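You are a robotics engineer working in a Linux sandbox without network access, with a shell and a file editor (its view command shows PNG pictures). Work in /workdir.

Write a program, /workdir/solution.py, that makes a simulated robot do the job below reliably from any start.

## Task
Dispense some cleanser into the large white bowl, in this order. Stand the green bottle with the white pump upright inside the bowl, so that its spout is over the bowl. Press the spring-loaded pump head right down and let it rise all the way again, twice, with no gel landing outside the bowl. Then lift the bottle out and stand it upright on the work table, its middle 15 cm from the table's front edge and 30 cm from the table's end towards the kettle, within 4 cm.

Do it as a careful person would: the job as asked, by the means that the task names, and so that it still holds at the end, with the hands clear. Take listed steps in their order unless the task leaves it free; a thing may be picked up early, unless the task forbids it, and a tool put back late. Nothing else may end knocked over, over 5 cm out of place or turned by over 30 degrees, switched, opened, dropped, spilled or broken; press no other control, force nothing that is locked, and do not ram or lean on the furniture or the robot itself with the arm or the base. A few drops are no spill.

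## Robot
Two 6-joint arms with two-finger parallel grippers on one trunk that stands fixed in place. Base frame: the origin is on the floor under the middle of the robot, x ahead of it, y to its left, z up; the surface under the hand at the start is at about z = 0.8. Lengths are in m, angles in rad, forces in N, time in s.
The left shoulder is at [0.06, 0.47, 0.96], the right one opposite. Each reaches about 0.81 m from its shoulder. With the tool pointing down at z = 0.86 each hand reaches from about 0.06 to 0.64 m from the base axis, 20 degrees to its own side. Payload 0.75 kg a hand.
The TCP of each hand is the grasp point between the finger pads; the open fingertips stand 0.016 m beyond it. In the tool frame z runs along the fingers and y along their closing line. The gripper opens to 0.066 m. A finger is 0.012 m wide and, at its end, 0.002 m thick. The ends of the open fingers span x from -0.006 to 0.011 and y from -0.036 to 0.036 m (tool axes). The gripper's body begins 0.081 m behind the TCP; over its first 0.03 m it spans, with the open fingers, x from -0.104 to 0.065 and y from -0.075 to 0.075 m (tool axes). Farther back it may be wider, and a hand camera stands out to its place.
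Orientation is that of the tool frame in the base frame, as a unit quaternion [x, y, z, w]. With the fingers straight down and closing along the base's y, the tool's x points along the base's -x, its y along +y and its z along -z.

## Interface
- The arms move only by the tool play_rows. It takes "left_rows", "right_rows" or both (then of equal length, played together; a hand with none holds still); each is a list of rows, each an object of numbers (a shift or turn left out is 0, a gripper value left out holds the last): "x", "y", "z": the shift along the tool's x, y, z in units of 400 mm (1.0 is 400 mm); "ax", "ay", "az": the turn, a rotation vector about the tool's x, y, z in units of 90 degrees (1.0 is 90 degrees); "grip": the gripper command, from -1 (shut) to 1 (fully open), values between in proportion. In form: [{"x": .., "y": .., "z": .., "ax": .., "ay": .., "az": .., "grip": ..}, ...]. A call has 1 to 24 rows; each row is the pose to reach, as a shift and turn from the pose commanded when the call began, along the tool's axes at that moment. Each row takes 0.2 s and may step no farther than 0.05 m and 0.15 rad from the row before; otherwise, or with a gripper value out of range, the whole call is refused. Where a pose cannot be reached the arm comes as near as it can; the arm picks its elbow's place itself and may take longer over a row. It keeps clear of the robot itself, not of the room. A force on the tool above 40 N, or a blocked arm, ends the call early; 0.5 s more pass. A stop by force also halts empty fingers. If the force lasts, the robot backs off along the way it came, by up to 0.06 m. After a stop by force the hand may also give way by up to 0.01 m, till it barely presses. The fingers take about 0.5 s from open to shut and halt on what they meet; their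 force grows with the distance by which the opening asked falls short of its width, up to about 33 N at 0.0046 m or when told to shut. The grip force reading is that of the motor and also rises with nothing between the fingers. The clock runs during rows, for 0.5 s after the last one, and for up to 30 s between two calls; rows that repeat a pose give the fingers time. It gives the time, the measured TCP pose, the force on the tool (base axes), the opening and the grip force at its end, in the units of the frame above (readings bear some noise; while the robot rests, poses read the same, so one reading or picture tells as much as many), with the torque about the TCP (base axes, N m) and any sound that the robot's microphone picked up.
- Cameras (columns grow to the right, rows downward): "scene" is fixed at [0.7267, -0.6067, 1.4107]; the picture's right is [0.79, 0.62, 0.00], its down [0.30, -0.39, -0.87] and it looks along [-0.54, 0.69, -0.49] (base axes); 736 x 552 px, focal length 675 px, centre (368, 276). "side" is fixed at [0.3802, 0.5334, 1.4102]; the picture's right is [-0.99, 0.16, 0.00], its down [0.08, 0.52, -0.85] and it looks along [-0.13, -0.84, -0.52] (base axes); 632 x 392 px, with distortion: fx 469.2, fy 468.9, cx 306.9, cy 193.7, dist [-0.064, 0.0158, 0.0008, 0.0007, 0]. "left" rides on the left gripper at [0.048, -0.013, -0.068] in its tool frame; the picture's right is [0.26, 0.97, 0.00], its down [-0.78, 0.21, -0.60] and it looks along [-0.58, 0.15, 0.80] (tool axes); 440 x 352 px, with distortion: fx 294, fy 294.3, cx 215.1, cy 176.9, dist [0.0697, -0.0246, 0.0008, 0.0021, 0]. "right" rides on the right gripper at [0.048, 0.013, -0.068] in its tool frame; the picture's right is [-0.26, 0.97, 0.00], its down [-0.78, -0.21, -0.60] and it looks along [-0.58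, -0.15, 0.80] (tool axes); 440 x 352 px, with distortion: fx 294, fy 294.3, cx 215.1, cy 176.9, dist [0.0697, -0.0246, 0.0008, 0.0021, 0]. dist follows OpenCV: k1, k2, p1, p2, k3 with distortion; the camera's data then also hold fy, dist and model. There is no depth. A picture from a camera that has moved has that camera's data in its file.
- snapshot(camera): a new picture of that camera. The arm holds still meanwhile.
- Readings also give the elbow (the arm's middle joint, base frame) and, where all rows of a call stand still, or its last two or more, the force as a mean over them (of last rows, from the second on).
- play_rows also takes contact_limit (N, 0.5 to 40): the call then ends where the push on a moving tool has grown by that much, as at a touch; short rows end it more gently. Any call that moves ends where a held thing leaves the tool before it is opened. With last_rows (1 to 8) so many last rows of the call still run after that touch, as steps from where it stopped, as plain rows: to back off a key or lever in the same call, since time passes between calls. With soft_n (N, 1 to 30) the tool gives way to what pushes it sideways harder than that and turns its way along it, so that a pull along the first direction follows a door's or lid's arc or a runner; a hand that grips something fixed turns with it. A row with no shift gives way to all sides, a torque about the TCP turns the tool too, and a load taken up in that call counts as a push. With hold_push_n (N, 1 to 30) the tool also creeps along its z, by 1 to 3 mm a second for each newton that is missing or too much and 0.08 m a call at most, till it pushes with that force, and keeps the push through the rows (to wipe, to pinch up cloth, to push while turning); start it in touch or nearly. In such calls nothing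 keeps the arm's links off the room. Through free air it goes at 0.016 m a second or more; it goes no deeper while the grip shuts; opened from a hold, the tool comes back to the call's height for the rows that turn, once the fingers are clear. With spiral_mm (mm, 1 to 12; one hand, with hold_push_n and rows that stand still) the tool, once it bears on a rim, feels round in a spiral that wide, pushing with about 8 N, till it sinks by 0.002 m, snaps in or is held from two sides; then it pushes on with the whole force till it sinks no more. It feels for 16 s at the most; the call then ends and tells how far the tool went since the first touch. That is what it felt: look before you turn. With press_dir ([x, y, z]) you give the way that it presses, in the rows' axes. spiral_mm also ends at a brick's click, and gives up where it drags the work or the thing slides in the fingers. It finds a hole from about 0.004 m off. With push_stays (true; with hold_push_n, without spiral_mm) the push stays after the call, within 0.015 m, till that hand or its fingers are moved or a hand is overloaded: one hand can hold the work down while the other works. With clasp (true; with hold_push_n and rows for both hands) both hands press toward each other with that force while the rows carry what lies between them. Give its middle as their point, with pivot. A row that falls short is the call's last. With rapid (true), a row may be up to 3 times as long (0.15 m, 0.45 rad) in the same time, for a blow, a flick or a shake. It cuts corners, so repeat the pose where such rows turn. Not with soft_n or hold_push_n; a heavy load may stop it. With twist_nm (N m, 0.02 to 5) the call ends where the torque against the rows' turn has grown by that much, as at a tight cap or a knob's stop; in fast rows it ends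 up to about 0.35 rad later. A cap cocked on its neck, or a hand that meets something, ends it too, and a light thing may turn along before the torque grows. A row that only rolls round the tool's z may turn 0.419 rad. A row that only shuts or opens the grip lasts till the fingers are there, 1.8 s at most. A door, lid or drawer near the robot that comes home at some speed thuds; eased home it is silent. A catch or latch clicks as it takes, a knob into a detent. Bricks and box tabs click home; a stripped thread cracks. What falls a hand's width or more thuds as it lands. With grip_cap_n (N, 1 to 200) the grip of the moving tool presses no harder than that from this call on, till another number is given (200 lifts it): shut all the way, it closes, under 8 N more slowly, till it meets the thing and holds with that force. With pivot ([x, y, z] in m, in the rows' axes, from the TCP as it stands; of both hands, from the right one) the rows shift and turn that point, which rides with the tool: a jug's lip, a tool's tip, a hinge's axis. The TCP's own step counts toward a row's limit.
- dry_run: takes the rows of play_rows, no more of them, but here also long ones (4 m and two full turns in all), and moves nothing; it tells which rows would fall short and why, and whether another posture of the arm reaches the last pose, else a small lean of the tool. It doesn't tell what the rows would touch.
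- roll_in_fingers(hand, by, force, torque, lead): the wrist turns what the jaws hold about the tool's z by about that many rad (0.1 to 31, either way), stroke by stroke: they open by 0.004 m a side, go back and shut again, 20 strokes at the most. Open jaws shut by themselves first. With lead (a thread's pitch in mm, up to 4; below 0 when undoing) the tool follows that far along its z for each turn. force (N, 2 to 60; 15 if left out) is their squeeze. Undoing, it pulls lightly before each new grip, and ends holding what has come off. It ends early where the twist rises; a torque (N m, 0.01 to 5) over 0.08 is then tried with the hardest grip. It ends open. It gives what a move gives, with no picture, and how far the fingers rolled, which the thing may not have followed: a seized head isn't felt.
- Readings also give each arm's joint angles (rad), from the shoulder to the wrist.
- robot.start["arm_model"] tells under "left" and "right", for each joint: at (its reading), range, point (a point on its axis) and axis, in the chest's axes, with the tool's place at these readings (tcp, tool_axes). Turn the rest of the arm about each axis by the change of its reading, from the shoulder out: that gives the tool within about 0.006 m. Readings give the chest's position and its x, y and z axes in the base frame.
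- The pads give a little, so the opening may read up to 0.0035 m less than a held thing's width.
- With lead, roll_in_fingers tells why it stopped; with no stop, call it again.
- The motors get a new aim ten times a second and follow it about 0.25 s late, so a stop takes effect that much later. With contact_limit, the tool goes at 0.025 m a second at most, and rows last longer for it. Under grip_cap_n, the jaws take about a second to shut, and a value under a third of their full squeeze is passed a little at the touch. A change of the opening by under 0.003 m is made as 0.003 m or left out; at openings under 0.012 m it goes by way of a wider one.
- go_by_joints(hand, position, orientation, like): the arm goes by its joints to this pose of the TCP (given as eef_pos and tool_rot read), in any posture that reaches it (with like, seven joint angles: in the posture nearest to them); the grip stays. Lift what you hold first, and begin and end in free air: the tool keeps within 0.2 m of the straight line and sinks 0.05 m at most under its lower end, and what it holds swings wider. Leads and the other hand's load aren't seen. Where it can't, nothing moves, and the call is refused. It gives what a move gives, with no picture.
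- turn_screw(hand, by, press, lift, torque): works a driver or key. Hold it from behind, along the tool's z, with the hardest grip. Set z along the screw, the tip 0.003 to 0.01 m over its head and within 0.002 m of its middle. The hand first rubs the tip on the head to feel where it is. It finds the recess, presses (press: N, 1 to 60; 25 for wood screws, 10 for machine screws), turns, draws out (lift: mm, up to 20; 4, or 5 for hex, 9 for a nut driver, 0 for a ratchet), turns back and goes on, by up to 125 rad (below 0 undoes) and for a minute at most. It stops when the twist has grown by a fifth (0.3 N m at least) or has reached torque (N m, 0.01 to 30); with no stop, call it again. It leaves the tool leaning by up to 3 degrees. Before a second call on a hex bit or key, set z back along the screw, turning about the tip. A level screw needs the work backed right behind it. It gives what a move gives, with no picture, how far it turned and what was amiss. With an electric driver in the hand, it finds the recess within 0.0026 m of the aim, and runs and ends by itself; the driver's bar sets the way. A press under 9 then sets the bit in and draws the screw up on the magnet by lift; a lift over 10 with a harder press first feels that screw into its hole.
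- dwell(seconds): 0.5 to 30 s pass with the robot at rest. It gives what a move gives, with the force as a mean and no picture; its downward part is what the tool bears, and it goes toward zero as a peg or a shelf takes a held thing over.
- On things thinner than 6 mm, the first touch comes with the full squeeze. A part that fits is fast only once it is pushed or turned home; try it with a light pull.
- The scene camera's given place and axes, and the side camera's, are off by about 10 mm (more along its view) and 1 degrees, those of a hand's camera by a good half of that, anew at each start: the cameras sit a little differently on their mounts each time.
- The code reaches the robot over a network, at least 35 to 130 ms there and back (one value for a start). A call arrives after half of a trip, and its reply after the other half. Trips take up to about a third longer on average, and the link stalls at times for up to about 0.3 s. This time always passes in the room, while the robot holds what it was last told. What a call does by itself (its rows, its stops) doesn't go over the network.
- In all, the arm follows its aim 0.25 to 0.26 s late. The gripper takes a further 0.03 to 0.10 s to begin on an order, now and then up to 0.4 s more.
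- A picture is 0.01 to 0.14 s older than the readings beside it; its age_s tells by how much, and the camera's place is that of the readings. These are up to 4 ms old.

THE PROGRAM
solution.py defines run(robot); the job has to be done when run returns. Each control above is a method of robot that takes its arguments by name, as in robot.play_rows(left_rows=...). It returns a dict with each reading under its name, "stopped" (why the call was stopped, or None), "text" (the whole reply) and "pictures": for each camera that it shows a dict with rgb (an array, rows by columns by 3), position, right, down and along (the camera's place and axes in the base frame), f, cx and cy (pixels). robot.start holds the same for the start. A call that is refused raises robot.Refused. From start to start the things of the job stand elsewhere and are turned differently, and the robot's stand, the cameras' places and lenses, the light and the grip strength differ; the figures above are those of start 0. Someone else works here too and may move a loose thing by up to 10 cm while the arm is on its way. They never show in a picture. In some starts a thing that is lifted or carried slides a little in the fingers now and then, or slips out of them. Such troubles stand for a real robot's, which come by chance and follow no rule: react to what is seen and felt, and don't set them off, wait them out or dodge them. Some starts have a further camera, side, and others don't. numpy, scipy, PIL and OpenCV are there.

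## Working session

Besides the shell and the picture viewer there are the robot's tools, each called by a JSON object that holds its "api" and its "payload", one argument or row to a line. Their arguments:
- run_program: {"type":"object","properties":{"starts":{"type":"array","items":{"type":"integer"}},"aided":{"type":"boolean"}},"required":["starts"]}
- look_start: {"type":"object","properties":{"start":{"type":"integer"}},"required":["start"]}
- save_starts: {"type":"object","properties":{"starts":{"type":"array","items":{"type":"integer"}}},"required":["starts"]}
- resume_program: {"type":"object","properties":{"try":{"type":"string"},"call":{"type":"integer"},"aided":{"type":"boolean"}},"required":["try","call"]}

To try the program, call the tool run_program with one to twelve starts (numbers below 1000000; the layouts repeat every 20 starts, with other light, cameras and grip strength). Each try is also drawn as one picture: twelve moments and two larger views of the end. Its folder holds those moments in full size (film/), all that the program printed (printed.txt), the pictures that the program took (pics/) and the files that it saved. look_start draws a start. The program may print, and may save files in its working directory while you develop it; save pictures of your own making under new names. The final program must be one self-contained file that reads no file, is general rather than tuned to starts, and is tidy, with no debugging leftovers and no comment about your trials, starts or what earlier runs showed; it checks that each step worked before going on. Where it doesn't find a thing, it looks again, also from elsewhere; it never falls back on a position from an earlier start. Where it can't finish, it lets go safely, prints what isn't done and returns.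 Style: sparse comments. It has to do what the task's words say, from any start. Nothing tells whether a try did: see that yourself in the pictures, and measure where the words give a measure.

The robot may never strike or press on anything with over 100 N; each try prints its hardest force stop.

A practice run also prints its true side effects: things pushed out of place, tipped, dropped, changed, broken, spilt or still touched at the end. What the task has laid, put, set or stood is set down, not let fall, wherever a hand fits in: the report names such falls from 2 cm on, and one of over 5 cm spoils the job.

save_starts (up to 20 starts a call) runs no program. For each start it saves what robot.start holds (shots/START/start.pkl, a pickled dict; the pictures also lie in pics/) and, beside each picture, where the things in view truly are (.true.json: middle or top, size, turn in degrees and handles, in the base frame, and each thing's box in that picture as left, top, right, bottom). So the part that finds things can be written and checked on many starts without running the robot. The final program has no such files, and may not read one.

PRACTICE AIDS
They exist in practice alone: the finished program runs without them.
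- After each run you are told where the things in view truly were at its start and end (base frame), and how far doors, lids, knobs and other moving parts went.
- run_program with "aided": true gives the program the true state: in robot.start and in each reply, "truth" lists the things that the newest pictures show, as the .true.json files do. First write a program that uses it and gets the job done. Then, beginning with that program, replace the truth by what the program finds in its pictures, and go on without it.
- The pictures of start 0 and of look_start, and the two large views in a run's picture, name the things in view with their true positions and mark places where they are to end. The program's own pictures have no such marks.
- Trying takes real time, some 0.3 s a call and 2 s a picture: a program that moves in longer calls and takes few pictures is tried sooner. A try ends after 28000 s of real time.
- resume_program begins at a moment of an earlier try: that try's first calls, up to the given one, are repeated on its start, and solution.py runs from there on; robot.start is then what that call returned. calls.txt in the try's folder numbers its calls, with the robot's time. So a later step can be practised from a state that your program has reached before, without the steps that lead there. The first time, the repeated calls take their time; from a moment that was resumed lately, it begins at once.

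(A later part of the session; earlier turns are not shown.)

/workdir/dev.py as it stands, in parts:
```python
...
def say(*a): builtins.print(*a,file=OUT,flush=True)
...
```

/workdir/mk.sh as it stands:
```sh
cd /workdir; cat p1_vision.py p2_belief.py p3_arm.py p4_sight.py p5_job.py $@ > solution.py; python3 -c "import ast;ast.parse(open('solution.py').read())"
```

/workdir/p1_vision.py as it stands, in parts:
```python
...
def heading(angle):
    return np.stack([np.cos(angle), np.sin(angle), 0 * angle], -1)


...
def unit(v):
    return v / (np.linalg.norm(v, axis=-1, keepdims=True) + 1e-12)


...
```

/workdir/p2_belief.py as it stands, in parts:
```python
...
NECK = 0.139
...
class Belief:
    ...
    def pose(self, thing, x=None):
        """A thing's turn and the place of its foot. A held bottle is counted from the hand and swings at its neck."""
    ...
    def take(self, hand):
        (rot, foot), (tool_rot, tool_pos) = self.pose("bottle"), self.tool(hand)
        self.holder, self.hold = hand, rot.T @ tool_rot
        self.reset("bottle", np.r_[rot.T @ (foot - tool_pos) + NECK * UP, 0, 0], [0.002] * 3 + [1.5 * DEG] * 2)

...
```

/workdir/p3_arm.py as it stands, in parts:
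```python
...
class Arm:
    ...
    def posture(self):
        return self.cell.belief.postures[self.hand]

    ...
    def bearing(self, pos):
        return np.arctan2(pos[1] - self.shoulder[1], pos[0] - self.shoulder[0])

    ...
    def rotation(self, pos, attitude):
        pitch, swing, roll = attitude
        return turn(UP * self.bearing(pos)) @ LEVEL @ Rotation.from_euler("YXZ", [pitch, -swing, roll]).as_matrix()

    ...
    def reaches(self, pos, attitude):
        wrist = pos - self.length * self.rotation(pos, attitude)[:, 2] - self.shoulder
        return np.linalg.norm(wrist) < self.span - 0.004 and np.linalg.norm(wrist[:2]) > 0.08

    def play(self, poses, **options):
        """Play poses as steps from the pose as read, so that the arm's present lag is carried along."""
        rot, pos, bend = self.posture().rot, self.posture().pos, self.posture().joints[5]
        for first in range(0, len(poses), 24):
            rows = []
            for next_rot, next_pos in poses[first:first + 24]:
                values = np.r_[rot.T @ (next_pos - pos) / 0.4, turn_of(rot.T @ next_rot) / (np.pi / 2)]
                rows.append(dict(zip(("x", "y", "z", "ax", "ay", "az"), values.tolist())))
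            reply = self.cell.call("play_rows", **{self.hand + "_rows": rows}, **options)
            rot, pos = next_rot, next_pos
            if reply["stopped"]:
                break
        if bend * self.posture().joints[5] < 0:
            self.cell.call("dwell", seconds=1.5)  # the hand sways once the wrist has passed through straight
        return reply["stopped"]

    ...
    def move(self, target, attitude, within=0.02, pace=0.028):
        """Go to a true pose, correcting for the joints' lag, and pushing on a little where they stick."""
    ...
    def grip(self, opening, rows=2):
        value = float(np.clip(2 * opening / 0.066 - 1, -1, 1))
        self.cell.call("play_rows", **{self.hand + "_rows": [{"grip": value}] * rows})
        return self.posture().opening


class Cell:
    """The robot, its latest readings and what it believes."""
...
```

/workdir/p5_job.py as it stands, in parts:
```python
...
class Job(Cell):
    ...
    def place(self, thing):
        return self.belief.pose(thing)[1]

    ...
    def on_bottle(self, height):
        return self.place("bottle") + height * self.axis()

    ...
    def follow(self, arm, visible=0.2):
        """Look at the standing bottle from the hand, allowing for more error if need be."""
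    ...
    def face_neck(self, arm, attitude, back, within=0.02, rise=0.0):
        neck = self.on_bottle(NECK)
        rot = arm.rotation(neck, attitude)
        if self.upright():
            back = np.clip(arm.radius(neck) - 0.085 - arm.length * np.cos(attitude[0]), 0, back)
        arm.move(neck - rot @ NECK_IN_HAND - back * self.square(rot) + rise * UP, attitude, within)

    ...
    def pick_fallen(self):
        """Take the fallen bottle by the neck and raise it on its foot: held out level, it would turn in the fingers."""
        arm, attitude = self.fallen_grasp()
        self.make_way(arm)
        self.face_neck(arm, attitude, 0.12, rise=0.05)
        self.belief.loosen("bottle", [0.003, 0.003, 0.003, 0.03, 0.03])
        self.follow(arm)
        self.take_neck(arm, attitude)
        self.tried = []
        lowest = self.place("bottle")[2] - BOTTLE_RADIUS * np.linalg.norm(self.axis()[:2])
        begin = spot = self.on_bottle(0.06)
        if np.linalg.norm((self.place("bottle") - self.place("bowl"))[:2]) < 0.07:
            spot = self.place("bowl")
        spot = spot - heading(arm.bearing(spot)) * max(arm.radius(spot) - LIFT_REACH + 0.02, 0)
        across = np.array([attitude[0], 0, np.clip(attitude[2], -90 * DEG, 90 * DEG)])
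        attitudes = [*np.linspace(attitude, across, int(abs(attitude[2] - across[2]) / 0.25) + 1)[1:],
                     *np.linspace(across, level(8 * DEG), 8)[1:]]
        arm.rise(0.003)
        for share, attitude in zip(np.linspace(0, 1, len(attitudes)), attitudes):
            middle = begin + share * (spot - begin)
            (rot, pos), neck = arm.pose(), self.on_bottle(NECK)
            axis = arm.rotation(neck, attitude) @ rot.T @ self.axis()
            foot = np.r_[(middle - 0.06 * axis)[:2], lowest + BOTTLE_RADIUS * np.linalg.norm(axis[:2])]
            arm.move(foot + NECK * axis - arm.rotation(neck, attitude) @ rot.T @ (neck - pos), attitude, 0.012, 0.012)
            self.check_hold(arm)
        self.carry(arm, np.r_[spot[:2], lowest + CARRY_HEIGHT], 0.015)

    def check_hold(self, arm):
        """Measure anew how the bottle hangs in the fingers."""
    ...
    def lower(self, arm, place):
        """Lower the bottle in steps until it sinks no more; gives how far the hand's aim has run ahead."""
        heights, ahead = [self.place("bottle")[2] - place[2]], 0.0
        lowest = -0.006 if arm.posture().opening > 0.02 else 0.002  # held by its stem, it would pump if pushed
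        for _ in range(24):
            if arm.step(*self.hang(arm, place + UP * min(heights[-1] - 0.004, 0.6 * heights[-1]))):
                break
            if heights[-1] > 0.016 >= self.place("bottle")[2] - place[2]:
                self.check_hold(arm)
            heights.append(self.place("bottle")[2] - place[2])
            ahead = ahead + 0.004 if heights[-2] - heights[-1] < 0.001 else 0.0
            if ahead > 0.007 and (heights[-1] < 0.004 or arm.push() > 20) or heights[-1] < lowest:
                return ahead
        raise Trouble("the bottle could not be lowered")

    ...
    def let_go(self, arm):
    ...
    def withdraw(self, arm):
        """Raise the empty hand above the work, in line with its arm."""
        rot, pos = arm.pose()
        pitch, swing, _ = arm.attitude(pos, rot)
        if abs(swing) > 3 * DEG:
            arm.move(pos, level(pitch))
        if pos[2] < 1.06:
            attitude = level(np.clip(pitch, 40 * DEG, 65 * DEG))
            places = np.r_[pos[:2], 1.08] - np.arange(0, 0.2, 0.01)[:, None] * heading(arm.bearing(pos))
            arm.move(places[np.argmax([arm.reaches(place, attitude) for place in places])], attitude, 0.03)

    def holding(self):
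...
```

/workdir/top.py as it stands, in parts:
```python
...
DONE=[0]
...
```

{"api": "run_program", "payload": {
  "starts": [0,2,13,10,19,21],
  "aided": true
}}

```text
start 0: the program ran to its end; ended at 150 s after 105 calls; force stops 0; side effects: none; picture: runs/020_start0/film.png
truly, at the start (base frame, m): cleanser bottle middle [0.46, 0.009, 0.871], turned 15.0 degrees; splash bowl middle [0.388, -0.221, 0.833], turned -65.0 degrees; cleanser pump middle [0.468, 0.011, 0.975], slid to -0.0 (shut 0.0, open 0.013); work table top [0.608, -0.269, 0.8], turned 180.0 degrees; timer dial middle [0.555, -0.165, 0.837], turned to 0.0 degrees (shut 0.0, open 180.0); wind-up timer middle [0.555, -0.165, 0.814], turned -90.0 degrees
truly, at the end (base frame, m): cleanser bottle middle [0.38, 0.09, 0.871], turned 69.0 degrees; splash bowl middle [0.388, -0.221, 0.833], turned -65.0 degrees; cleanser pump middle [0.383, 0.098, 0.975], slid to -0.0 (shut 0.0, open 0.013); work table top [0.608, -0.269, 0.8], turned 180.0 degrees; timer dial middle [0.555, -0.165, 0.837], turned to 0.0 degrees (shut 0.0, open 180.0)
truly, parts that move: cleanser pump slides from 0 (shut) to 13 (open) mm: -0 at the start, -0 to -0 on the way, -0 at the end; timer dial turns from 0 (shut) to 180 (open) degrees: 0 at the start, 0 to 0 on the way, 0 at the end; work table brush drawer slides from 0 (shut) to 328 (open) mm: 0 at the start, 0 to 0 on the way, 0 at the end
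Trouble: tipped over for practice
Done: pumped twice into the bowl, and the bottle stands at its place.

start 2: the program ran to its end; ended at 179 s after 125 calls; force stops 0; side effects: none; picture: runs/020_start2/film.png
truly, at the start (base frame, m): cleanser bottle middle [0.432, 0.011, 0.871], turned -17.0 degrees; splash bowl middle [0.351, -0.15, 0.833], turned 89.0 degrees; cleanser pump middle [0.44, 0.008, 0.975], slid to -0.0 (shut 0.0, open 0.013); work table top [0.608, -0.269, 0.8], turned 180.0 degrees; timer dial middle [0.555, -0.165, 0.837], turned to 0.0 degrees (shut 0.0, open 180.0); wind-up timer middle [0.555, -0.165, 0.814], turned -90.0 degrees
truly, at the end (base frame, m): cleanser bottle middle [0.379, 0.089, 0.871], turned -36.0 degrees; splash bowl middle [0.351, -0.15, 0.833], turned 89.0 degrees; cleanser pump middle [0.386, 0.084, 0.975], slid to -0.0 (shut 0.0, open 0.013); work table top [0.608, -0.269, 0.8], turned 180.0 degrees; timer dial middle [0.555, -0.165, 0.837], turned to 0.0 degrees (shut 0.0, open 180.0)
truly, parts that move: cleanser pump slides from 0 (shut) to 13 (open) mm: -0 at the start, -0 to -0 on the way, -0 at the end; timer dial turns from 0 (shut) to 180 (open) degrees: 0 at the start, 0 to 0 on the way, 0 at the end; work table mask drawer slides from 0 (shut) to 328 (open) mm: -0 at the start, -0 to -0 on the way, -0 at the end; work table brush drawer slides from 0 (shut) to 328 (open) mm: 0 at the start, 0 to 0 on the way, 0 at the end
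Trouble: the bottle is not where it was
Trouble: tipped over for practice
Done: pumped twice into the bowl, and the bottle stands at its place.

start 13: the program ran to its end; ended at 205 s after 136 calls; force stops 1, the hardest at 40 N; side effects: none; picture: runs/020_start13/film.png
truly, at the start (base frame, m): cleanser bottle middle [0.498, 0.044, 0.871], turned 84.0 degrees; splash bowl middle [0.384, -0.155, 0.833], turned 56.0 degrees; cleanser pump middle [0.499, 0.052, 0.975], slid to -0.0 (shut 0.0, open 0.013); work table top [0.658, -0.219, 0.8], turned 180.0 degrees
truly, at the end (base frame, m): cleanser bottle middle [0.432, 0.138, 0.871], turned 114.0 degrees; splash bowl middle [0.384, -0.155, 0.833], turned 56.0 degrees; cleanser pump middle [0.429, 0.146, 0.975], slid to -0.0 (shut 0.0, open 0.013); work table top [0.658, -0.219, 0.8], turned 180.0 degrees
truly, parts that move: cleanser pump slides from 0 (shut) to 13 (open) mm: -0 at the start, -0 to 0.1 on the way, -0 at the end; work table brush drawer slides from 0 (shut) to 328 (open) mm: 0 at the start, 0 to 0 on the way, 0 at the end; timer dial turns from 0 (shut) to 180 (open) degrees: 0 at the start, 0 to 0 on the way, 0 at the end; work table mask drawer slides from 0 (shut) to 328 (open) mm: -0 at the start, -0 to -0 on the way, -0 at the end; mirror light button slides from 0 (shut) to 2 (open) mm: -0 at the start, -0 to -0 on the way, -0 at the end
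Trouble: tipped over for practice
Trouble: the right hand fell 0.022 m short
Trouble: the right hand was stopped
Done: pumped twice into the bowl, and the bottle stands at its place.

start 10: the program ran to its end; ended at 192 s after 120 calls; force stops 0; side effects: none; picture: runs/020_start10/film.png
truly, at the start (base frame, m): cleanser bottle middle [0.528, 0.055, 0.871], turned -96.0 degrees; splash bowl middle [0.368, -0.069, 0.833], turned 19.0 degrees; cleanser pump middle [0.527, 0.046, 0.975], slid to -0.0 (shut 0.0, open 0.013); work table top [0.658, -0.219, 0.8], turned -180.0 degrees
truly, at the end (base frame, m): cleanser bottle middle [0.431, 0.138, 0.871], turned -56.0 degrees; splash bowl middle [0.368, -0.069, 0.833], turned 19.0 degrees; cleanser pump middle [0.435, 0.131, 0.975], slid to -0.0 (shut 0.0, open 0.013); work table top [0.658, -0.219, 0.8], turned -180.0 degrees
truly, parts that move: cleanser pump slides from 0 (shut) to 13 (open) mm: -0 at the start, -0 to -0 on the way, -0 at the end; work table brush drawer slides from 0 (shut) to 328 (open) mm: 0 at the start, 0 to 0 on the way, 0 at the end; timer dial turns from 0 (shut) to 180 (open) degrees: 0 at the start, 0 to 0 on the way, 0 at the end; work table mask drawer slides from 0 (shut) to 328 (open) mm: -0 at the start, -0 to -0 on the way, -0 at the end
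Trouble: tipped over for practice
Done: pumped twice into the bowl, and the bottle stands at its place.

start 19: the program ran to its end; ended at 251 s after 151 calls; force stops 0; side effects: none; picture: runs/020_start19/film.png
truly, at the start (base frame, m): cleanser bottle middle [0.489, -0.02, 0.871], turned -39.0 degrees; splash bowl middle [0.434, -0.309, 0.833], turned -42.0 degrees; cleanser pump middle [0.496, -0.025, 0.975], slid to -0.0 (shut 0.0, open 0.013); work table top [0.658, -0.269, 0.8], turned -180.0 degrees; timer dial middle [0.605, -0.165, 0.837], turned to 0.0 degrees (shut 0.0, open 180.0); wind-up timer middle [0.605, -0.165, 0.814], turned -90.0 degrees
truly, at the end (base frame, m): cleanser bottle middle [0.438, 0.097, 0.871], turned -32.0 degrees; splash bowl middle [0.426, -0.323, 0.833], turned -40.0 degrees; cleanser pump middle [0.445, 0.092, 0.975], slid to -0.0 (shut 0.0, open 0.013); work table top [0.658, -0.269, 0.8], turned -180.0 degrees
truly, parts that move: cleanser pump slides from 0 (shut) to 13 (open) mm: -0 at the start, -0 to 1.6 on the way, -0 at the end; timer dial turns from 0 (shut) to 180 (open) degrees: 0 at the start, 0 to 0 on the way, 0 at the end; work table brush drawer slides from 0 (shut) to 328 (open) mm: 0 at the start, 0 to 0 on the way, 0 at the end; mirror light button slides from 0 (shut) to 2 (open) mm: -0 at the start, -0 to -0 on the way, -0 at the end
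Trouble: tipped over for practice
Trouble: the bottle is not where it was
Done: pumped twice into the bowl, and the bottle stands at its place.

start 21: the program ran to its end; ended at 188 s after 131 calls; force stops 0; side effects: none; picture: runs/020_start21/film.png
truly, at the start (base frame, m): cleanser bottle middle [0.544, 0.068, 0.871], turned -64.0 degrees; splash bowl middle [0.458, -0.115, 0.833], turned -91.0 degrees; cleanser pump middle [0.548, 0.06, 0.975], slid to -0.0 (shut 0.0, open 0.013); work table top [0.708, -0.219, 0.8], turned 180.0 degrees
truly, at the end (base frame, m): cleanser bottle middle [0.48, 0.142, 0.871], turned -59.0 degrees; splash bowl middle [0.458, -0.115, 0.833], turned -91.0 degrees; cleanser pump middle [0.484, 0.134, 0.975], slid to -0.0 (shut 0.0, open 0.013); work table top [0.708, -0.219, 0.8], turned 180.0 degrees
truly, parts that move: cleanser pump slides from 0 (shut) to 13 (open) mm: -0 at the start, -0 to -0 on the way, -0 at the end; work table brush drawer slides from 0 (shut) to 328 (open) mm: 0 at the start, 0 to 0 on the way, 0 at the end; timer dial turns from 0 (shut) to 180 (open) degrees: 0 at the start, 0 to 0 on the way, 0 at the end; work table mask drawer slides from 0 (shut) to 328 (open) mm: -0 at the start, -0 to -0 on the way, -0 at the end
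Trouble: tipped over for practice
Trouble: the left hand was stopped
Done: pumped twice into the bowl, and the bottle stands at its place.
```

```bash
cd /workdir && for s in 0 2 13 10 19 21; do echo "--- $s"; sed -n '/SAB/,$p' runs/020_start$s/dev.txt | grep -E 'SAB|FIND bottle.*True|pick_fallen|!!' | cut -c1-100; done; for s in 13 21; do echo "--- $s";  sed -n '/== pick_fallen/,/== put/p' runs/020_start$s/dev.txt | cut -c1-135 | head -52; done
```

```text
--- 0
SAB table [ 0.4185 -0.0294  0.8   ] [ 33.1711   0.     -34.6941]
!! Trouble: tipped over for practice
     FIND bottle 3 True [466.9 -78.2 800.9] [ 0. -0.  1.] spout 51 [..21]
     FIND bottle 4 True [380.8  91.8 801.1] [0. 0. 1.] spout 69 [..39]
!! Done: pumped twice into the bowl, and the bottle stands at its place.
--- 2
SAB table [0.4693 0.0542 0.8   ] [ 4.2127  0.     47.8148]
!! Trouble: tipped over for practice
     FIND bottle 3 True [436.   39.7 801.9] [-0. -0.  1.] spout 324 [..27]
     FIND bottle 3 True [381.2  89.6 802.3] [-0. -0.  1.] spout 324 [..45]
!! Done: pumped twice into the bowl, and the bottle stands at its place.
--- 13
SAB table [0.4476 0.0217 0.8   ] [41.5761  0.     23.988 ]
!! Trouble: tipped over for practice
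     FIND bottle 8 True [485.5  75.  838.4] [ 0.14 -0.99 -0.01] spout 345 [..22]
== pick_fallen
!! Trouble: the right hand fell 0.022 m short
!! Trouble: the right hand was stopped
     FIND bottle 4 True [429.4 143.3 800.6] [-0. -0.  1.] spout 114 [..39]
!! Done: pumped twice into the bowl, and the bottle stands at its place.
--- 10
SAB table [0.4446 0.0849 0.8   ] [-5.0691  0.     47.7316]
!! Trouble: tipped over for practice
     FIND bottle 8 True [353.2  91.8 840.8] [ 0.98  0.19 -0.02] spout 309 [..21]
== pick_fallen
     FIND bottle 4 True [433.9 137.  800.6] [-0. -0.  1.] spout 303 [..45]
!! Done: pumped twice into the bowl, and the bottle stands at its place.
--- 19
SAB bowl [ 0.0007 -0.0558  0.    ]
!! Trouble: tipped over for practice
     FIND bottle 8 True [ 414.2 -360.9  844.4] [0.55 0.79 0.26] spout 339 [..21]
== pick_fallen
!! Trouble: the bottle is not where it was
     FIND bottle 8 True [ 400.8 -352.8  868. ] [0.69 0.72 0.01] spout 315 [..27]
== pick_fallen
     FIND bottle 4 True [438.5  97.8 801.2] [-0. -0.  1.] spout 327 [..51]
!! Done: pumped twice into the bowl, and the bottle stands at its place.
--- 21
SAB table [0.4216 0.1368 0.8   ] [-25.       0.       6.8373]
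!! Trouble: tipped over for practice
     FIND bottle 4 True [472.8 114.3 800.9] [-0. -0.  1.] spout 297 [..21]
!! Trouble: the left hand was stopped
     FIND bottle 4 True [476.1 114.3 800.9] [-0. -0.  1.] spout 300 [..32]
     FIND bottle 4 True [480.8 146.7 801. ] [-0. -0.  1.] spout 303 [..50]
!! Done: pumped twice into the bowl, and the bottle stands at its place.
--- 13
== pick_fallen
#53 113 l d157 [ 247.6  358.5 1163.5] [ 99.   1. -14.] q [0. 2.] F [10. -8.  9.] 0.0661  [0.501, 0.001, 0.836] 90 -0.0
#54 118 r d326 [ 471.6  -74.5 1017.3] [ 84.   3. 116.] q [0.  1.9] F [1. 2. 2.] 0.0661  [0.501, 0.001, 0.836] 90 -0.0
#55 118 r d1 [ 471.8  -74.6 1022. ] [ 83.   3. 117.] q [0.  1.9] F [-8. -6. -1.] 0.0661  [0.501, 0.001, 0.836] 90 -0.0
#56 119 r d30 [ 474.6  -74.2 1016.3] [ 83.   3. 118.] q [0.  1.9] F [-0.  1.  2.] 0.0661  [0.501, 0.001, 0.836] 90 -0.0
#57 120 r d27 [ 479.3  -76.  1011.3] [ 83.   3. 120.] q [0.  1.9] F [-2. -1.  2.] 0.0661  [0.501, 0.001, 0.836] 90 -0.0
     see [23] right bottle q0.87 v0.47 mis1 [484.6  75.8 838.3] [  8.3 -56.7] spout 345
== take_neck
#59 122 r d88 [500.9 -68.7 922.5] [ 82.   3. 125.] q [0.  1.5] F [13. 12.  4.] 0.0661  [0.501, 0.001, 0.836] 90 -0.0
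     see [24] right bottle q0.85 v0.52 mis1 [486.1  76.8 838.3] [  8.4 -56.7] spout 342
#61 124 r d0 [500.4 -68.3 920.4] [ 82.   3. 125.] q [0.  1.5] F [8. 7. 2.] 0.0479  [0.501, 0.001, 0.836] 90 -0.0
#62 125 r d34 [505.1 -64.7 900.7] [ 80.   3. 125.] q [0.  1.4] F [2. 2. 6.] 0.0479  [0.501, 0.001, 0.836] 90 -0.0
#63 126 r d14 [503.8 -66.1 886.2] [ 81.   3. 125.] q [0.  1.4] F [1. 2. 6.] 0.0479  [0.501, 0.001, 0.836] 90 -0.0
     see [25] right bottle q0.82 v0.53 mis0 [486.5  77.1 838.4] [  8.4 -56.7] spout 342
#65 127 r d29 [505.9 -65.2 857.3] [ 82.   3. 125.] q [0.  1.3] F [-1. -0.  5.] 0.0479  [0.501, 0.001, 0.836] 90 -0.0
     see [26] right bottle q0.76 v0.54 mis0 [486.4  77.1 838.2] [  8.4 -56.7] spout 342
#67 128 r d20 [509.  -65.5 837.4] [ 82.   3. 125.] q [0.  1.3] F [-0.  0.  4.] 0.0479  [0.501, 0.001, 0.836] 90 -0.0
#68 129 r d2 [508.4 -66.2 832.6] [ 82.   3. 125.] q [0.  1.3] F [7. 5. 4.] 0.0479  [0.501, 0.001, 0.836] 90 -0.0
#69 130 r d7 [506.4 -63.5 832.1] [ 82.   3. 125.] q [0.  1.3] F [6. 5. 0.] 0.0479  [0.501, 0.001, 0.836] 90 -0.0
#70 131 r d7 [505.6 -64.4 833.3] [ 82.   3. 125.] q [0.  1.3] F [12. 12.  0.] 0.0479  [0.501, 0.001, 0.836] 90 -0.0
#71 132 r d6 [506.2 -63.8 833.3] [ 82.   3. 125.] q [0.  1.3] F [12. 11. -2.] 0.0479  [0.501, 0.001, 0.836] 90 -0.0
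#72 133 r d6 [506.7 -64.3 833.5] [ 82.   3. 125.] q [0.  1.3] F [13. 11. -6.] 0.0479  [0.501, 0.001, 0.836] 90 -0.0
#73 134 r d6 [506.9 -65.4 834.8] [ 82.   3. 125.] q [0.  1.3] F [-0. -0. -8.] 0.0479  [0.501, 0.001, 0.836] 90 -0.0
     see [27] right bottle q0.71 v0.48 mis0 [486.4  77.  838.2] [  8.3 -56.7] spout 342
#75 136 r d0 [506.9 -65.4 836. ] [ 82.   3. 125.] q [0.  1.3] F [ 2.  2. -2.] 0.029  [0.5, 0.001, 0.836] 90 -0.0
     see [28] right bottle q0.73 v0.41 mis1 [487.2  77.4 838. ] [  7.3 -56.8] inhand [ 4.1 -0.3  0.7] [ 0.1 -6.3]
#77 137 r d7 [506.7 -65.2 839.8] [ 82.   3. 125.] q [0.  1.3] F [-2. -2. -9.] 0.029  [0.5, 0.001, 0.838] 88 -0.0
#78 139 r d26 [531.4 -52.9 875.1] [ 79.   2. 108.] q [0.  1.5] F [2. 3. 3.] 0.0283  [0.508, 0.007, 0.855] 72 -0.0
#79 140 r d28 [533.9 -58.2 850.8] [ 81.   2. 108.] q [0.  1.5] F [-16. -14.   1.] 0.0283  [0.508, 0.003, 0.844] 83 0.0001
     MISS [29] right bottle q0.74 v0.40 mis30 [476.9  74.  846.5] [ 22.4 -52.7] inhand [ 4.1 -0.3  0.7] [ 0.1 -6.3]
     see [29] right bottle q0.76 v0.40 mis2 [478.6  75.9 838. ] [ 21.3 -52.8] inhand [ 6.2 -0.1 -1.7] [ -0.2 -10.9]
#81 142 r d23 [535.  -57.8 849.7] [ 81.   2. 105.] q [0.  1.6] F [-7. -7.  2.] 0.0283  [0.508, 0.003, 0.843] 83 -0.0
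#82 143 r d22 [533.6 -60.  833.2] [ 83.   2. 104.] q [0.  1.5] F [16. 14. -3.] 0.0283  [0.502, 0.0, 0.836] 91 -0.0
#83 144 r d38 [532.3 -59.8 835.3] [ 83.   2. 102.] q [0.  1.5] F [-6. -6. -6.] 0.028  [0.499, -0.001, 0.836] 89 -0.0
#84 145 r d37 [531.9 -59.3 836.2] [ 82.   2. 102.] q [0.  1.5] F [ 6.  5. -6.] 0.028  [0.498, -0.001, 0.837] 89 -0.0
#85 146 r d36 [532.  -59.3 836.4] [ 83.   2. 101.] q [0.  1.5] F [ 5.  4. -4.] 0.028  [0.497, -0.001, 0.837] 89 -0.0
#86 147 r d36 [534.1 -56.5 859.3] [81.  1. 99.] q [0.  1.6] F [-8. -7.  0.] 0.028  [0.5, 0.0, 0.848] 78 -0.0
#87 148 r d19 [534.4 -56.3 859.4] [81.  1. 98.] q [0.  1.6] F [-6. -5.  0.] 0.028  [0.5, 0.001, 0.848] 78 -0.0
#88 148 r d20 [534.7 -57.6 851.7] [81.  1. 98.] q [0.  1.6] F [ 4.  2. -1.] 0.028  [0.499, 0.0, 0.845] 82 -0.0
#89 149 r d23 [533.3 -58.4 845.4] [82.  2. 98.] q [0.  1.6] F [ 6.  5. -4.] 0.028  [0.497, -0.002, 0.842] 85 -0.0
#90 150 r d28 [533.8 -58.6 853.4] [82.  1. 97.] q [0.  1.6] F [-3. -4. -0.] 0.028  [0.497, -0.002, 0.846] 81 -0.0
!! Trouble: the right hand fell 0.022 m short
== recover
#91 151 r d76 [533.9 -58.2 871.3] [81.  1. 97.] q [0.  1.6] F [-6. -5.  0.] 0.0283  [0.496, -0.004, 0.851] 75 -0.0
#92 152 r d58 [531.3 -60.7 876.4] [82.  2. 97.] q [0.  1.6] F [-2. -2. -4.] 0.028  [0.497, -0.006, 0.856] 70 -0.0
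#93 153 r d53 [528.1 -63.4 878.1] [83.  2. 97.] q [0.  1.6] F [ 1.  1. -6.] 0.028  [0.494, -0.009, 0.857] 69 -0.0
#94 154 r d51 [525.2 -65.4 881.7] [83.  1. 97.] q [0.  1.7] F [  2.   0. -10.] 0.028  [0.492, -0.012, 0.859] 67 -0.0
#95 155 r d47 [523.6 -66.  892.5] [83.  2. 97.] q [0.  1.7] F [  3.   3. -12.] 0.028  [0.492, -0.014, 0.864] 61 -0.0
#96 155 r d37 [521.8 -67.3 899.9] [83.  2. 97.] q [0.  1.7] F [  3.   2. -11.] 0.0283  [0.492, -0.017, 0.867] 57 -0.0
#97 156 r d29 [520.7 -68.2 906.2] [83.  2. 97.] q [0.  1.7] F [  2.   2. -12.] 0.0283  [0.493, -0.02, 0.87] 53 -0.0
#98 157 r d23 [517.7 -70.7 908.9] [84.  2. 97.] q [0.  1.7] F [  5.   4. -16.] 0.028  [0.49, -0.023, 0.872] 52 -0.0
== put
--- 21
```

```bash
cd /workdir && sed -n '/SAB/,$p' runs/020_start21/dev.txt | grep -B24 -A8 'was stopped' | cut -c1-190;  sed -n '/== pick_fallen/,$p' runs/020_start13/dev.txt | grep -B10 -A8 'was stopped' | cut -c1-190
```

```text
#43 72 l d150 [ 239.4  202.7 1156.2] [ 84.   0. -15.] q [-0.   1.8] F [ -7.  12. -12.] 0.0656  [0.473, 0.111, 0.871] 0 -0.0
#44 75 r d163 [ 237.1 -201.7 1151.2] [85. -1. 30.] q [-0.   1.8] F [ -6. -11. -11.] 0.066  [0.473, 0.111, 0.871] 0 -0.0
     FIND bowl 4 True [ 457.7 -113.   800.9] [0. 0. 1.] spout 297 [..21]
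     FIND bottle 4 True [472.8 114.3 800.9] [-0. -0.  1.] spout 297 [..21]
== pick
#49 91 r d161 [ 255.8 -357.5 1157.2] [100.  -0.  15.] q [0.  2.1] F [10.  6.  9.] 0.066  [0.473, 0.111, 0.871] 0 -0.0
#50 94 l d183 [ 351.5  216.  1015.1] [45. -0.  0.] q [0.  0.4] F [ 2. -1.  9.] 0.0656  [0.473, 0.111, 0.871] 0 -0.0
#51 95 l d0 [ 351.9  215.9 1014.1] [45. -0.  0.] q [0.  0.4] F [-0.  0.  8.] 0.0656  [0.473, 0.111, 0.871] 0 -0.0
     see [22] left bottle q0.95 v0.74 mis0 [472.9 114.1 800.8] [-0. -0.] spout 297
#53 98 l d67 [383.7 191.1 958.1] [22. -0.  0.] q [-0.  -0.5] F [ 2. -2.  8.] 0.0656  [0.473, 0.111, 0.871] 0 -0.0
     see [23] left bottle q0.91 v0.59 mis0 [472.8 113.9 800.8] [-0. -0.] spout 297
== take_neck
#56 101 l d30 [401.3 175.1 939.1] [14. -0.  0.] q [-0.  -0.8] F [-10.   7.   7.] 0.0656  [0.473, 0.111, 0.871] 0 -0.0
     see [24] left bottle q0.96 v0.56 mis0 [472.8 114.  800.8] [-0. -0.] spout 297
#58 103 l d0 [402.3 174.4 940.1] [13. -0.  0.] q [-0.  -0.8] F [-6.  5.  7.] 0.0476  [0.473, 0.111, 0.871] 0 -0.0
#59 104 l d42 [434.3 149.3 942.7] [13.  0.  0.] q [-0.  -0.8] F [-10.   8.   4.] 0.0476  [0.473, 0.111, 0.871] 0 -0.0
     see [25] left bottle q0.90 v0.53 mis0 [472.6 114.1 800.9] [-0. -0.] spout 297
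#61 106 l d31 [456.8 126.9 944.6] [13.  0.  0.] q [ 0.  -0.7] F [-10.  10.   4.] 0.0476  [0.473, 0.111, 0.871] 0 -0.0
     see [26] left bottle q0.86 v0.52 mis1 [472.5 114.1 801.1] [ 0. -0.] spout 297
#63 107 l d20 [471.  113.7 944.2] [13. -0.  0.] q [-0.  -0.7] F [-12.  10.   4.] 0.0476  [0.473, 0.111, 0.871] 0 -0.0
     see [27] left bottle q0.88 v0.46 mis0 [472.5 114.2 801. ] [ 0. -0.] spout 297
#65 108 l d0 [472.4 113.1 944.6] [13. -0. -0.] q [-0.  -0.7] F [-11.  10.   4.] 0.0294  [0.473, 0.111, 0.871] 0 -0.0
     see [28] left bottle q0.87 v0.39 mis0 [471.5 114.5 800.5] [ 0.3 -0.2] inhand [4.  0.1 0.7] [ -0.  -12.7]
#67 112 l d100 [ 472.9  113.9 1024.3] [15.  0.  0.] q [-0.  -0.4] F [ 4. -2.  2.] 0.0 stopped in row 8 (left hand): the held thing left the tool; th [0.476, 0.11, 0.871] 0 -0.0
!! Trouble: the left hand was stopped
== recover
== withdraw
#68 112 r d0 [ 254.  -359.2 1157.1] [100.  -0.  15.] q [0.  2.1] F [-2. -0. -2.] 0.066  [0.476, 0.11, 0.871] 0 -0.0
== withdraw
#69 114 l d56 [ 469.6  116.6 1073.7] [41. -0.  0.] q [0.  0.5] F [-6.  6. -8.] 0.0  [0.476, 0.11, 0.871] 0 -0.0
#71 118 l d0 [ 469.8  116.5 1075.1] [41. -0.  0.] q [0.  0.5] F [-2.  0. -1.] 0.0656  [0.476, 0.11, 0.871] 0 -0.0
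== survey
#72 121 l d256 [ 240.4  197.9 1148.3] [ 85.   0. -15.] q [-0.   1.7] F [ 2. -1. -8.] 0.0656  [0.476, 0.11, 0.871] 0 -0.0
#91 151 r d76 [533.9 -58.2 871.3] [81.  1. 97.] q [0.  1.6] F [-6. -5.  0.] 0.0283  [0.496, -0.004, 0.851] 75 -0.0
#92 152 r d58 [531.3 -60.7 876.4] [82.  2. 97.] q [0.  1.6] F [-2. -2. -4.] 0.028  [0.497, -0.006, 0.856] 70 -0.0
#93 153 r d53 [528.1 -63.4 878.1] [83.  2. 97.] q [0.  1.6] F [ 1.  1. -6.] 0.028  [0.494, -0.009, 0.857] 69 -0.0
#94 154 r d51 [525.2 -65.4 881.7] [83.  1. 97.] q [0.  1.7] F [  2.   0. -10.] 0.028  [0.492, -0.012, 0.859] 67 -0.0
#95 155 r d47 [523.6 -66.  892.5] [83.  2. 97.] q [0.  1.7] F [  3.   3. -12.] 0.028  [0.492, -0.014, 0.864] 61 -0.0
#96 155 r d37 [521.8 -67.3 899.9] [83.  2. 97.] q [0.  1.7] F [  3.   2. -11.] 0.0283  [0.492, -0.017, 0.867] 57 -0.0
#97 156 r d29 [520.7 -68.2 906.2] [83.  2. 97.] q [0.  1.7] F [  2.   2. -12.] 0.0283  [0.493, -0.02, 0.87] 53 -0.0
#98 157 r d23 [517.7 -70.7 908.9] [84.  2. 97.] q [0.  1.7] F [  5.   4. -16.] 0.028  [0.49, -0.023, 0.872] 52 -0.0
== put
#99 159 r d233 [514.7 -68.4 883.3] [85.  1. 94.] q [0.  1.6] F [-12. -11.  -7.] 0.0283 stopped in row 5 (right hand): the force on the tool passed it [0.476, -0.018, 0.86] 66 -0.0
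!! Trouble: the right hand was stopped
== recover
#100 160 r d48 [513.8 -70.6 907.8] [85.  1. 94.] q [0.  1.7] F [-10.  -8.  -5.] 0.028  [0.481, -0.026, 0.87] 52 -0.0
#101 160 r d23 [513.5 -71.1 922.1] [84.  1. 94.] q [0.  1.7] F [-10.  -8.  -3.] 0.028  [0.482, -0.027, 0.883] 50 -0.0
== put
#102 166 r d226 [ 440.7  108.7 1012.4] [22. -0. 15.] q [-0.   0.1] F [ 6. 10. -3.] 0.028  [0.443, 0.124, 0.943] 23 -0.0
#103 168 r d39 [ 427.9  136.3 1041.5] [10. -0.  1.] q [ 0.  -0.1] F [-11. -17.  -2.] 0.028  [0.439, 0.139, 0.967] 13 -0.0
     MISS [30] right bottle q0.35 v0.40 mis-1 [426.5 140.3 898.6] [ 0.5 -1.8] inhand [ 6.2 -0.1 -1.7] [ -0.2 -10.9]
     see [30] right bottle q0.60 v0.36 mis5 [438.2 155.5 899.7] [-4.3 -8.4] inhand [ 7.  -0.4 -2.5] [  0.4 -18.9]
```

```bash
cd /workdir && python3 - <<'E'
s=open('p3_arm.py').read()
s=s.replace('''    def play(self''','''    def in_reach(self, pos, attitude):
        """The place, drawn in towards the shoulder if it is too far."""
        places = pos - np.arange(0, 0.2, 0.005)[:, None] * heading(self.bearing(pos))
        return next((place for place in places if self.reaches(place, attitude)), pos)

    def play(self''')
open('p3_arm.py','w').write(s)
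s=open('p5_job.py').read()
s=s.replace('''            places = np.r_[pos[:2], 1.08] - np.arange(0, 0.2, 0.01)[:, None] * heading(arm.bearing(pos))
            arm.move(places[np.argmax([arm.reaches(place, attitude) for place in places])], attitude, 0.03)
''','''            arm.move(arm.in_reach(np.r_[pos[:2], 1.08], attitude), attitude, 0.03)
''')
s=s.replace('''            axis = arm.rotation(neck, attitude) @ rot.T @ self.axis()
''','''            change = arm.rotation(neck, attitude) @ rot.T
            axis = unit(np.maximum(change @ self.axis(), [-1, -1, 0.15]))
''').replace('''            arm.move(foot + NECK * axis - arm.rotation(neck, attitude) @ rot.T @ (neck - pos), attitude, 0.012, 0.012)
''','''            arm.move(arm.in_reach(foot + NECK * axis - change @ (neck - pos), attitude), attitude, 0.015, 0.012)
''')
open('p5_job.py','w').write(s)
E
for d in runs/0*; do ls $d/pics 2>/dev/null | grep -q side || echo -n "$d "; done; echo; for d in shots/*; do ls $d/pics | grep -q side || echo -n "$d "; done; ls shots | wc -l
cat > stem.py <<'E'

_tn=Job.take_neck; ONCE=[0]
def take_neck(self,arm,attitude):
    _tn(self,arm,attitude)
    ONCE[0]+=1
    if ONCE[0]<=2:
        arm.grip(0.048); self.belief.let_go(); self.follow(arm)
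        self.face_neck(arm,attitude,0,0.002,rise=0.019); self.follow(arm); say('STEM',arm.grip(0,3)); self.belief.take(arm.hand); self.check_hold(arm)
Job.take_neck=take_neck
E
sh mk.sh dev.py stem.py
```

```text
runs/016_start37 
20
```

{"api": "run_program", "payload": {
  "starts": [0,13,29],
  "aided": true
}}

```text
start 0: the program ran to its end; ended at 222 s after 188 calls; force stops 0; side effects: none; picture: runs/021_start0/film.png
truly, at the start (base frame, m): cleanser bottle middle [0.46, 0.009, 0.871], turned 15.0 degrees; splash bowl middle [0.388, -0.221, 0.833], turned -65.0 degrees; cleanser pump middle [0.468, 0.011, 0.975], slid to -0.0 (shut 0.0, open 0.013); work table top [0.608, -0.269, 0.8], turned 180.0 degrees; timer dial middle [0.555, -0.165, 0.837], turned to 0.0 degrees (shut 0.0, open 180.0); wind-up timer middle [0.555, -0.165, 0.814], turned -90.0 degrees
truly, at the end (base frame, m): cleanser bottle middle [0.379, 0.089, 0.871], turned 24.0 degrees; splash bowl middle [0.388, -0.221, 0.833], turned -65.0 degrees; cleanser pump middle [0.386, 0.093, 0.975], slid to -0.0 (shut 0.0, open 0.013); work table top [0.608, -0.269, 0.8], turned 180.0 degrees; timer dial middle [0.555, -0.165, 0.837], turned to 0.0 degrees (shut 0.0, open 180.0)
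truly, parts that move: cleanser pump slides from 0 (shut) to 13 (open) mm: -0 at the start, -0 to 13 on the way, -0 at the end; timer dial turns from 0 (shut) to 180 (open) degrees: 0 at the start, 0 to 0 on the way, 0 at the end; work table brush drawer slides from 0 (shut) to 328 (open) mm: 0 at the start, 0 to 0 on the way, 0 at the end
Done: pumped twice into the bowl, and the bottle stands at its place.

start 13: the program ran to its end; ended at 260 s after 218 calls; force stops 0; side effects: none; picture: runs/021_start13/film.png
truly, at the start (base frame, m): cleanser bottle middle [0.498, 0.044, 0.871], turned 84.0 degrees; splash bowl middle [0.384, -0.155, 0.833], turned 56.0 degrees; cleanser pump middle [0.499, 0.052, 0.975], slid to -0.0 (shut 0.0, open 0.013); work table top [0.658, -0.219, 0.8], turned 180.0 degrees
truly, at the end (base frame, m): cleanser bottle middle [0.429, 0.141, 0.871], turned 46.0 degrees; splash bowl middle [0.384, -0.155, 0.833], turned 56.0 degrees; cleanser pump middle [0.435, 0.147, 0.975], slid to -0.0 (shut 0.0, open 0.013); work table top [0.658, -0.219, 0.8], turned 180.0 degrees
truly, parts that move: cleanser pump slides from 0 (shut) to 13 (open) mm: -0 at the start, -0 to 13 on the way, -0 at the end; work table brush drawer slides from 0 (shut) to 328 (open) mm: 0 at the start, 0 to 0 on the way, 0 at the end; timer dial turns from 0 (shut) to 180 (open) degrees: 0 at the start, 0 to 0 on the way, 0 at the end; work table mask drawer slides from 0 (shut) to 328 (open) mm: -0 at the start, -0 to -0 on the way, -0 at the end; mist pump slides from 0 (shut) to 6 (open) mm: -0 at the start, -0 to -0 on the way, -0 at the end
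Trouble: the bottle is not where it was
Trouble: the left hand was stopped
Done: pumped twice into the bowl, and the bottle stands at its place.

start 29: the program ran to its end; ended at 247 s after 210 calls; force stops 0; side effects: none; picture: runs/021_start29/film.png
truly, at the start (base frame, m): cleanser bottle middle [0.517, 0.101, 0.871], turned 150.0 degrees; splash bowl middle [0.376, -0.139, 0.833], turned -103.0 degrees; cleanser pump middle [0.509, 0.105, 0.975], slid to -0.0 (shut 0.0, open 0.013)
truly, at the end (base frame, m): cleanser bottle middle [0.429, 0.188, 0.871], turned 144.0 degrees; splash bowl middle [0.376, -0.139, 0.833], turned -103.0 degrees; cleanser pump middle [0.422, 0.193, 0.975], slid to -0.0 (shut 0.0, open 0.013); work table top [0.658, -0.169, 0.8], turned -180.0 degrees
truly, parts that move: cleanser pump slides from 0 (shut) to 13 (open) mm: -0 at the start, -0 to 13 on the way, -0 at the end; work table brush drawer slides from 0 (shut) to 328 (open) mm: 0 at the start, 0 to 0 on the way, 0 at the end; timer dial turns from 0 (shut) to 180 (open) degrees: 0 at the start, 0 to 0 on the way, 0 at the end; work table mask drawer slides from 0 (shut) to 328 (open) mm: -0 at the start, -0 to -0 on the way, -0 at the end
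Done: pumped twice into the bowl, and the bottle stands at its place.
```

```bash
cd /workdir && python3 t_sum.py 021; grep -h STEM runs/021_start*/dev.txt; for s in 0 29; do sed -n '/== set_down/,/== let_go/p' runs/021_start$s/dev.txt | cut -c1-150 | tail -14; done; grep -B3 -A3 'was stopped' runs/021_start13/dev.txt | cut -c1-200
```

```text
0(L0) t221 picks2 strokes2 err[-1. -1.] maxtilt3 peaks[7.0, 13.0, 13.0, 1.6] |  | DONE
13(L13) t260 picks3 strokes2 err[-1.  1.] maxtilt13 peaks[13.0, 13.0] | the bottle is not where it was ; the left hand was stopped | DONE
29(L9) t247 picks2 strokes2 err[-1. -2.] maxtilt4 peaks[4.9, 13.0, 13.0, 3.1] |  | DONE
STEM 0.0259
STEM 0.0255
STEM 0.0241
STEM 0.0262
STEM 0.0252
STEM 0.0244
     see [29] right bottle q0.49 v0.34 mis0 [ 391.7 -219.   800.5] [-0.4 -0.3] inhand [24.1 -0.7  6.1] [  0.6 -12.9]
== let_go
== set_down
#162 193 r d19 [376.5  89.4 992.1] [13.  0.  0.] q [-0.  -0.3] F [-0.  2.  3.] 0.0255  [0.377, 0.09, 0.899] 0 -0.0
#163 194 r d11 [377.8  89.1 981.1] [13.  0.  0.] q [ 0.  -0.4] F [1. 2. 4.] 0.0255  [0.379, 0.089, 0.887] 0 -0.0
#164 195 r d7 [377.8  90.2 974.3] [13.  0. -0.] q [-0.  -0.4] F [-0.  2.  3.] 0.0255  [0.379, 0.09, 0.881] 0 -0.0
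     see [55] right bottle q0.86 v0.35 mis0 [379.3  91.2 811.4] [-0. -0.] inhand [23.2 -0.2  6.1] [ -0.2 -12.7]
#166 197 r d4 [378.5  88.2 970.1] [13.  0.  0.] q [ 0.  -0.4] F [1. 1. 3.] 0.0255  [0.38, 0.088, 0.877] 0 -0.0
#167 198 r d4 [377.9  88.3 965.1] [13.  0.  0.] q [ 0.  -0.4] F [-0. -1.  3.] 0.0255  [0.379, 0.088, 0.871] 0 -0.0
#168 199 r d4 [376.9  89.5 964.9] [12.  0. -0.] q [-0.  -0.4] F [-4. -7.  5.] 0.0255  [0.379, 0.089, 0.871] 0 -0.0
#169 200 r d4 [377.6  89.7 963.9] [12.  0. -0.] q [ 0.  -0.4] F [ -6. -11.   5.] 0.0255  [0.379, 0.089, 0.871] 0 0.0007
#170 201 r d7 [377.4  89.7 963.3] [13.  0. -0.] q [ 0.  -0.4] F [-3. -7. -0.] 0.0255  [0.379, 0.089, 0.871] 0 0.0016
     see [56] right bottle q0.81 v0.36 mis6 [376.9  88.4 801.7] [0.8 0.8] inhand [22.  -0.3  5.9] [ -0.4 -11.4]
== let_go
     see [30] left bottle q0.53 v0.35 mis4 [ 361.4 -123.2  807.3] [ 4.7 -5.6] inhand [18.1 -0.4  6.6] [ 2.3 -5.7]
== let_go
== set_down
#186 220 l d16 [421.6 191.4 987.7] [14. -0. -1.] q [-0.  -0.6] F [ 2. -2.  5.] 0.0239  [0.431, 0.188, 0.896] 1 -0.0
#187 221 l d10 [421.5 193.5 977.7] [14. -1. -1.] q [-0.  -0.7] F [ 2. -3.  6.] 0.0239  [0.431, 0.19, 0.886] 1 -0.0
     see [56] left bottle q0.75 v0.32 mis0 [423.8 191.3 816.3] [0.1 0.2] inhand [20.1  0.6  9.3] [ -0.5 -13.8]
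#189 223 l d6 [420.6 194.4 971.1] [14. -1. -1.] q [-0.  -0.7] F [ 3. -0.  6.] 0.0239  [0.43, 0.19, 0.88] 1 -0.0
#190 224 l d4 [419.6 192.8 965.7] [14. -0. -1.] q [ 0.  -0.7] F [2. 2. 6.] 0.0239  [0.429, 0.189, 0.874] 1 -0.0
#191 225 l d4 [419.8 191.9 962.8] [14. -0. -1.] q [ 0.  -0.7] F [4. 0. 5.] 0.0239  [0.429, 0.188, 0.871] 1 -0.0
#192 226 l d4 [419.9 191.5 962.6] [13. -0. -1.] q [ 0.  -0.7] F [3. 0. 7.] 0.0239  [0.429, 0.188, 0.871] 1 -0.0
#193 227 l d4 [419.9 191.  961.9] [13. -1. -1.] q [ 0.  -0.8] F [ 2. -4.  9.] 0.0239  [0.429, 0.187, 0.871] 1 0.0009
#194 228 l d7 [419.5 191.9 959.6] [14. -1. -1.] q [ 0.  -0.7] F [ 5. -7. -7.] 0.0239  [0.429, 0.188, 0.871] 0 0.0029
     see [57] left bottle q0.62 v0.34 mis19 [416.6 192.3 800.6] [ 2.4 -1.1] inhand [18.2  0.6  9.3] [ -0.  -11.2]
== let_go
#59 87 l d100 [ 527.9  109.5 1051.9] [15. 22. -7.] q [ 1.3 -0.6] F [ -1.   1. -14.] 0.0234  [0.536, 0.111, 0.961] 2 -0.0
     see [25] left bottle q0.82 v0.34 mis3 [530.7 112.7 891.4] [ 0.2 -0.9] inhand [19.1  2.6  7.8] [ -2.7 -12.9]
#61 90 l d17 [ 518.   118.5 1062.5] [14.  2. -4.] q [ 0.3 -0.3] F [-1.  0. -1.] 0.0084 stopped in row 6 (left hand): the held thing left the tool; th [0.511, 0.118, 0.974] 13 -0.0
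!! Trouble: the left hand was stopped
== recover
== put_in_bowl
#62 94 l d304 [ 378.6 -145.3 1052.8] [14.  0. -2.] q [ 0.1 -0.1] F [-16.  21.  -6.] 0.0084  [0.376, -0.14, 0.964] 12 -0.0
```

```bash
cd /workdir && python3 - <<'E'
s=open('p5_job.py').read()
s=s.replace('''        lowest = -0.006 if arm.posture().opening > 0.02 else 0.002  # held by its stem, it would pump if pushed
''','''        by_pump = arm.posture().opening < 0.02 or arm.pose()[1][2] > self.on_bottle(NECK + 0.014)[2]
        lowest = 0.002 if by_pump else -0.006  # having slid that far, it would pump if pushed
''')
open('p5_job.py','w').write(s)
E
cat > odd.py <<'E'

_ci=Cell.__init__
def ci(self,robot):
    _ci(self,robot); self.fixed=['scene']
Cell.__init__=ci
_pib,_put=Job.put_in_bowl,Job.put; DONE=[0,0]
def far(s,a):
    if not DONE[1] and s.place('table')[0]>0.31:
        DONE[1]=1; say('FAR'); _put(s,a,np.array([0.625,0.03,s.place('table')[2]])); return True
def pib(s,a):
    if far(s,a): return
    if not DONE[0]:
        DONE[0]=1; say('BOWL SHIFT'); s.belief.x[s.belief.at['bowl'][:2]]+=[-0.02,0.07 if a.hand=='left' else -0.07]
    _pib(s,a)
Job.put_in_bowl=pib
Job.put=lambda s,a,p: far(s,a) or _put(s,a,p)
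E
sh mk.sh dev.py odd.py
```

```text
(no output)
```

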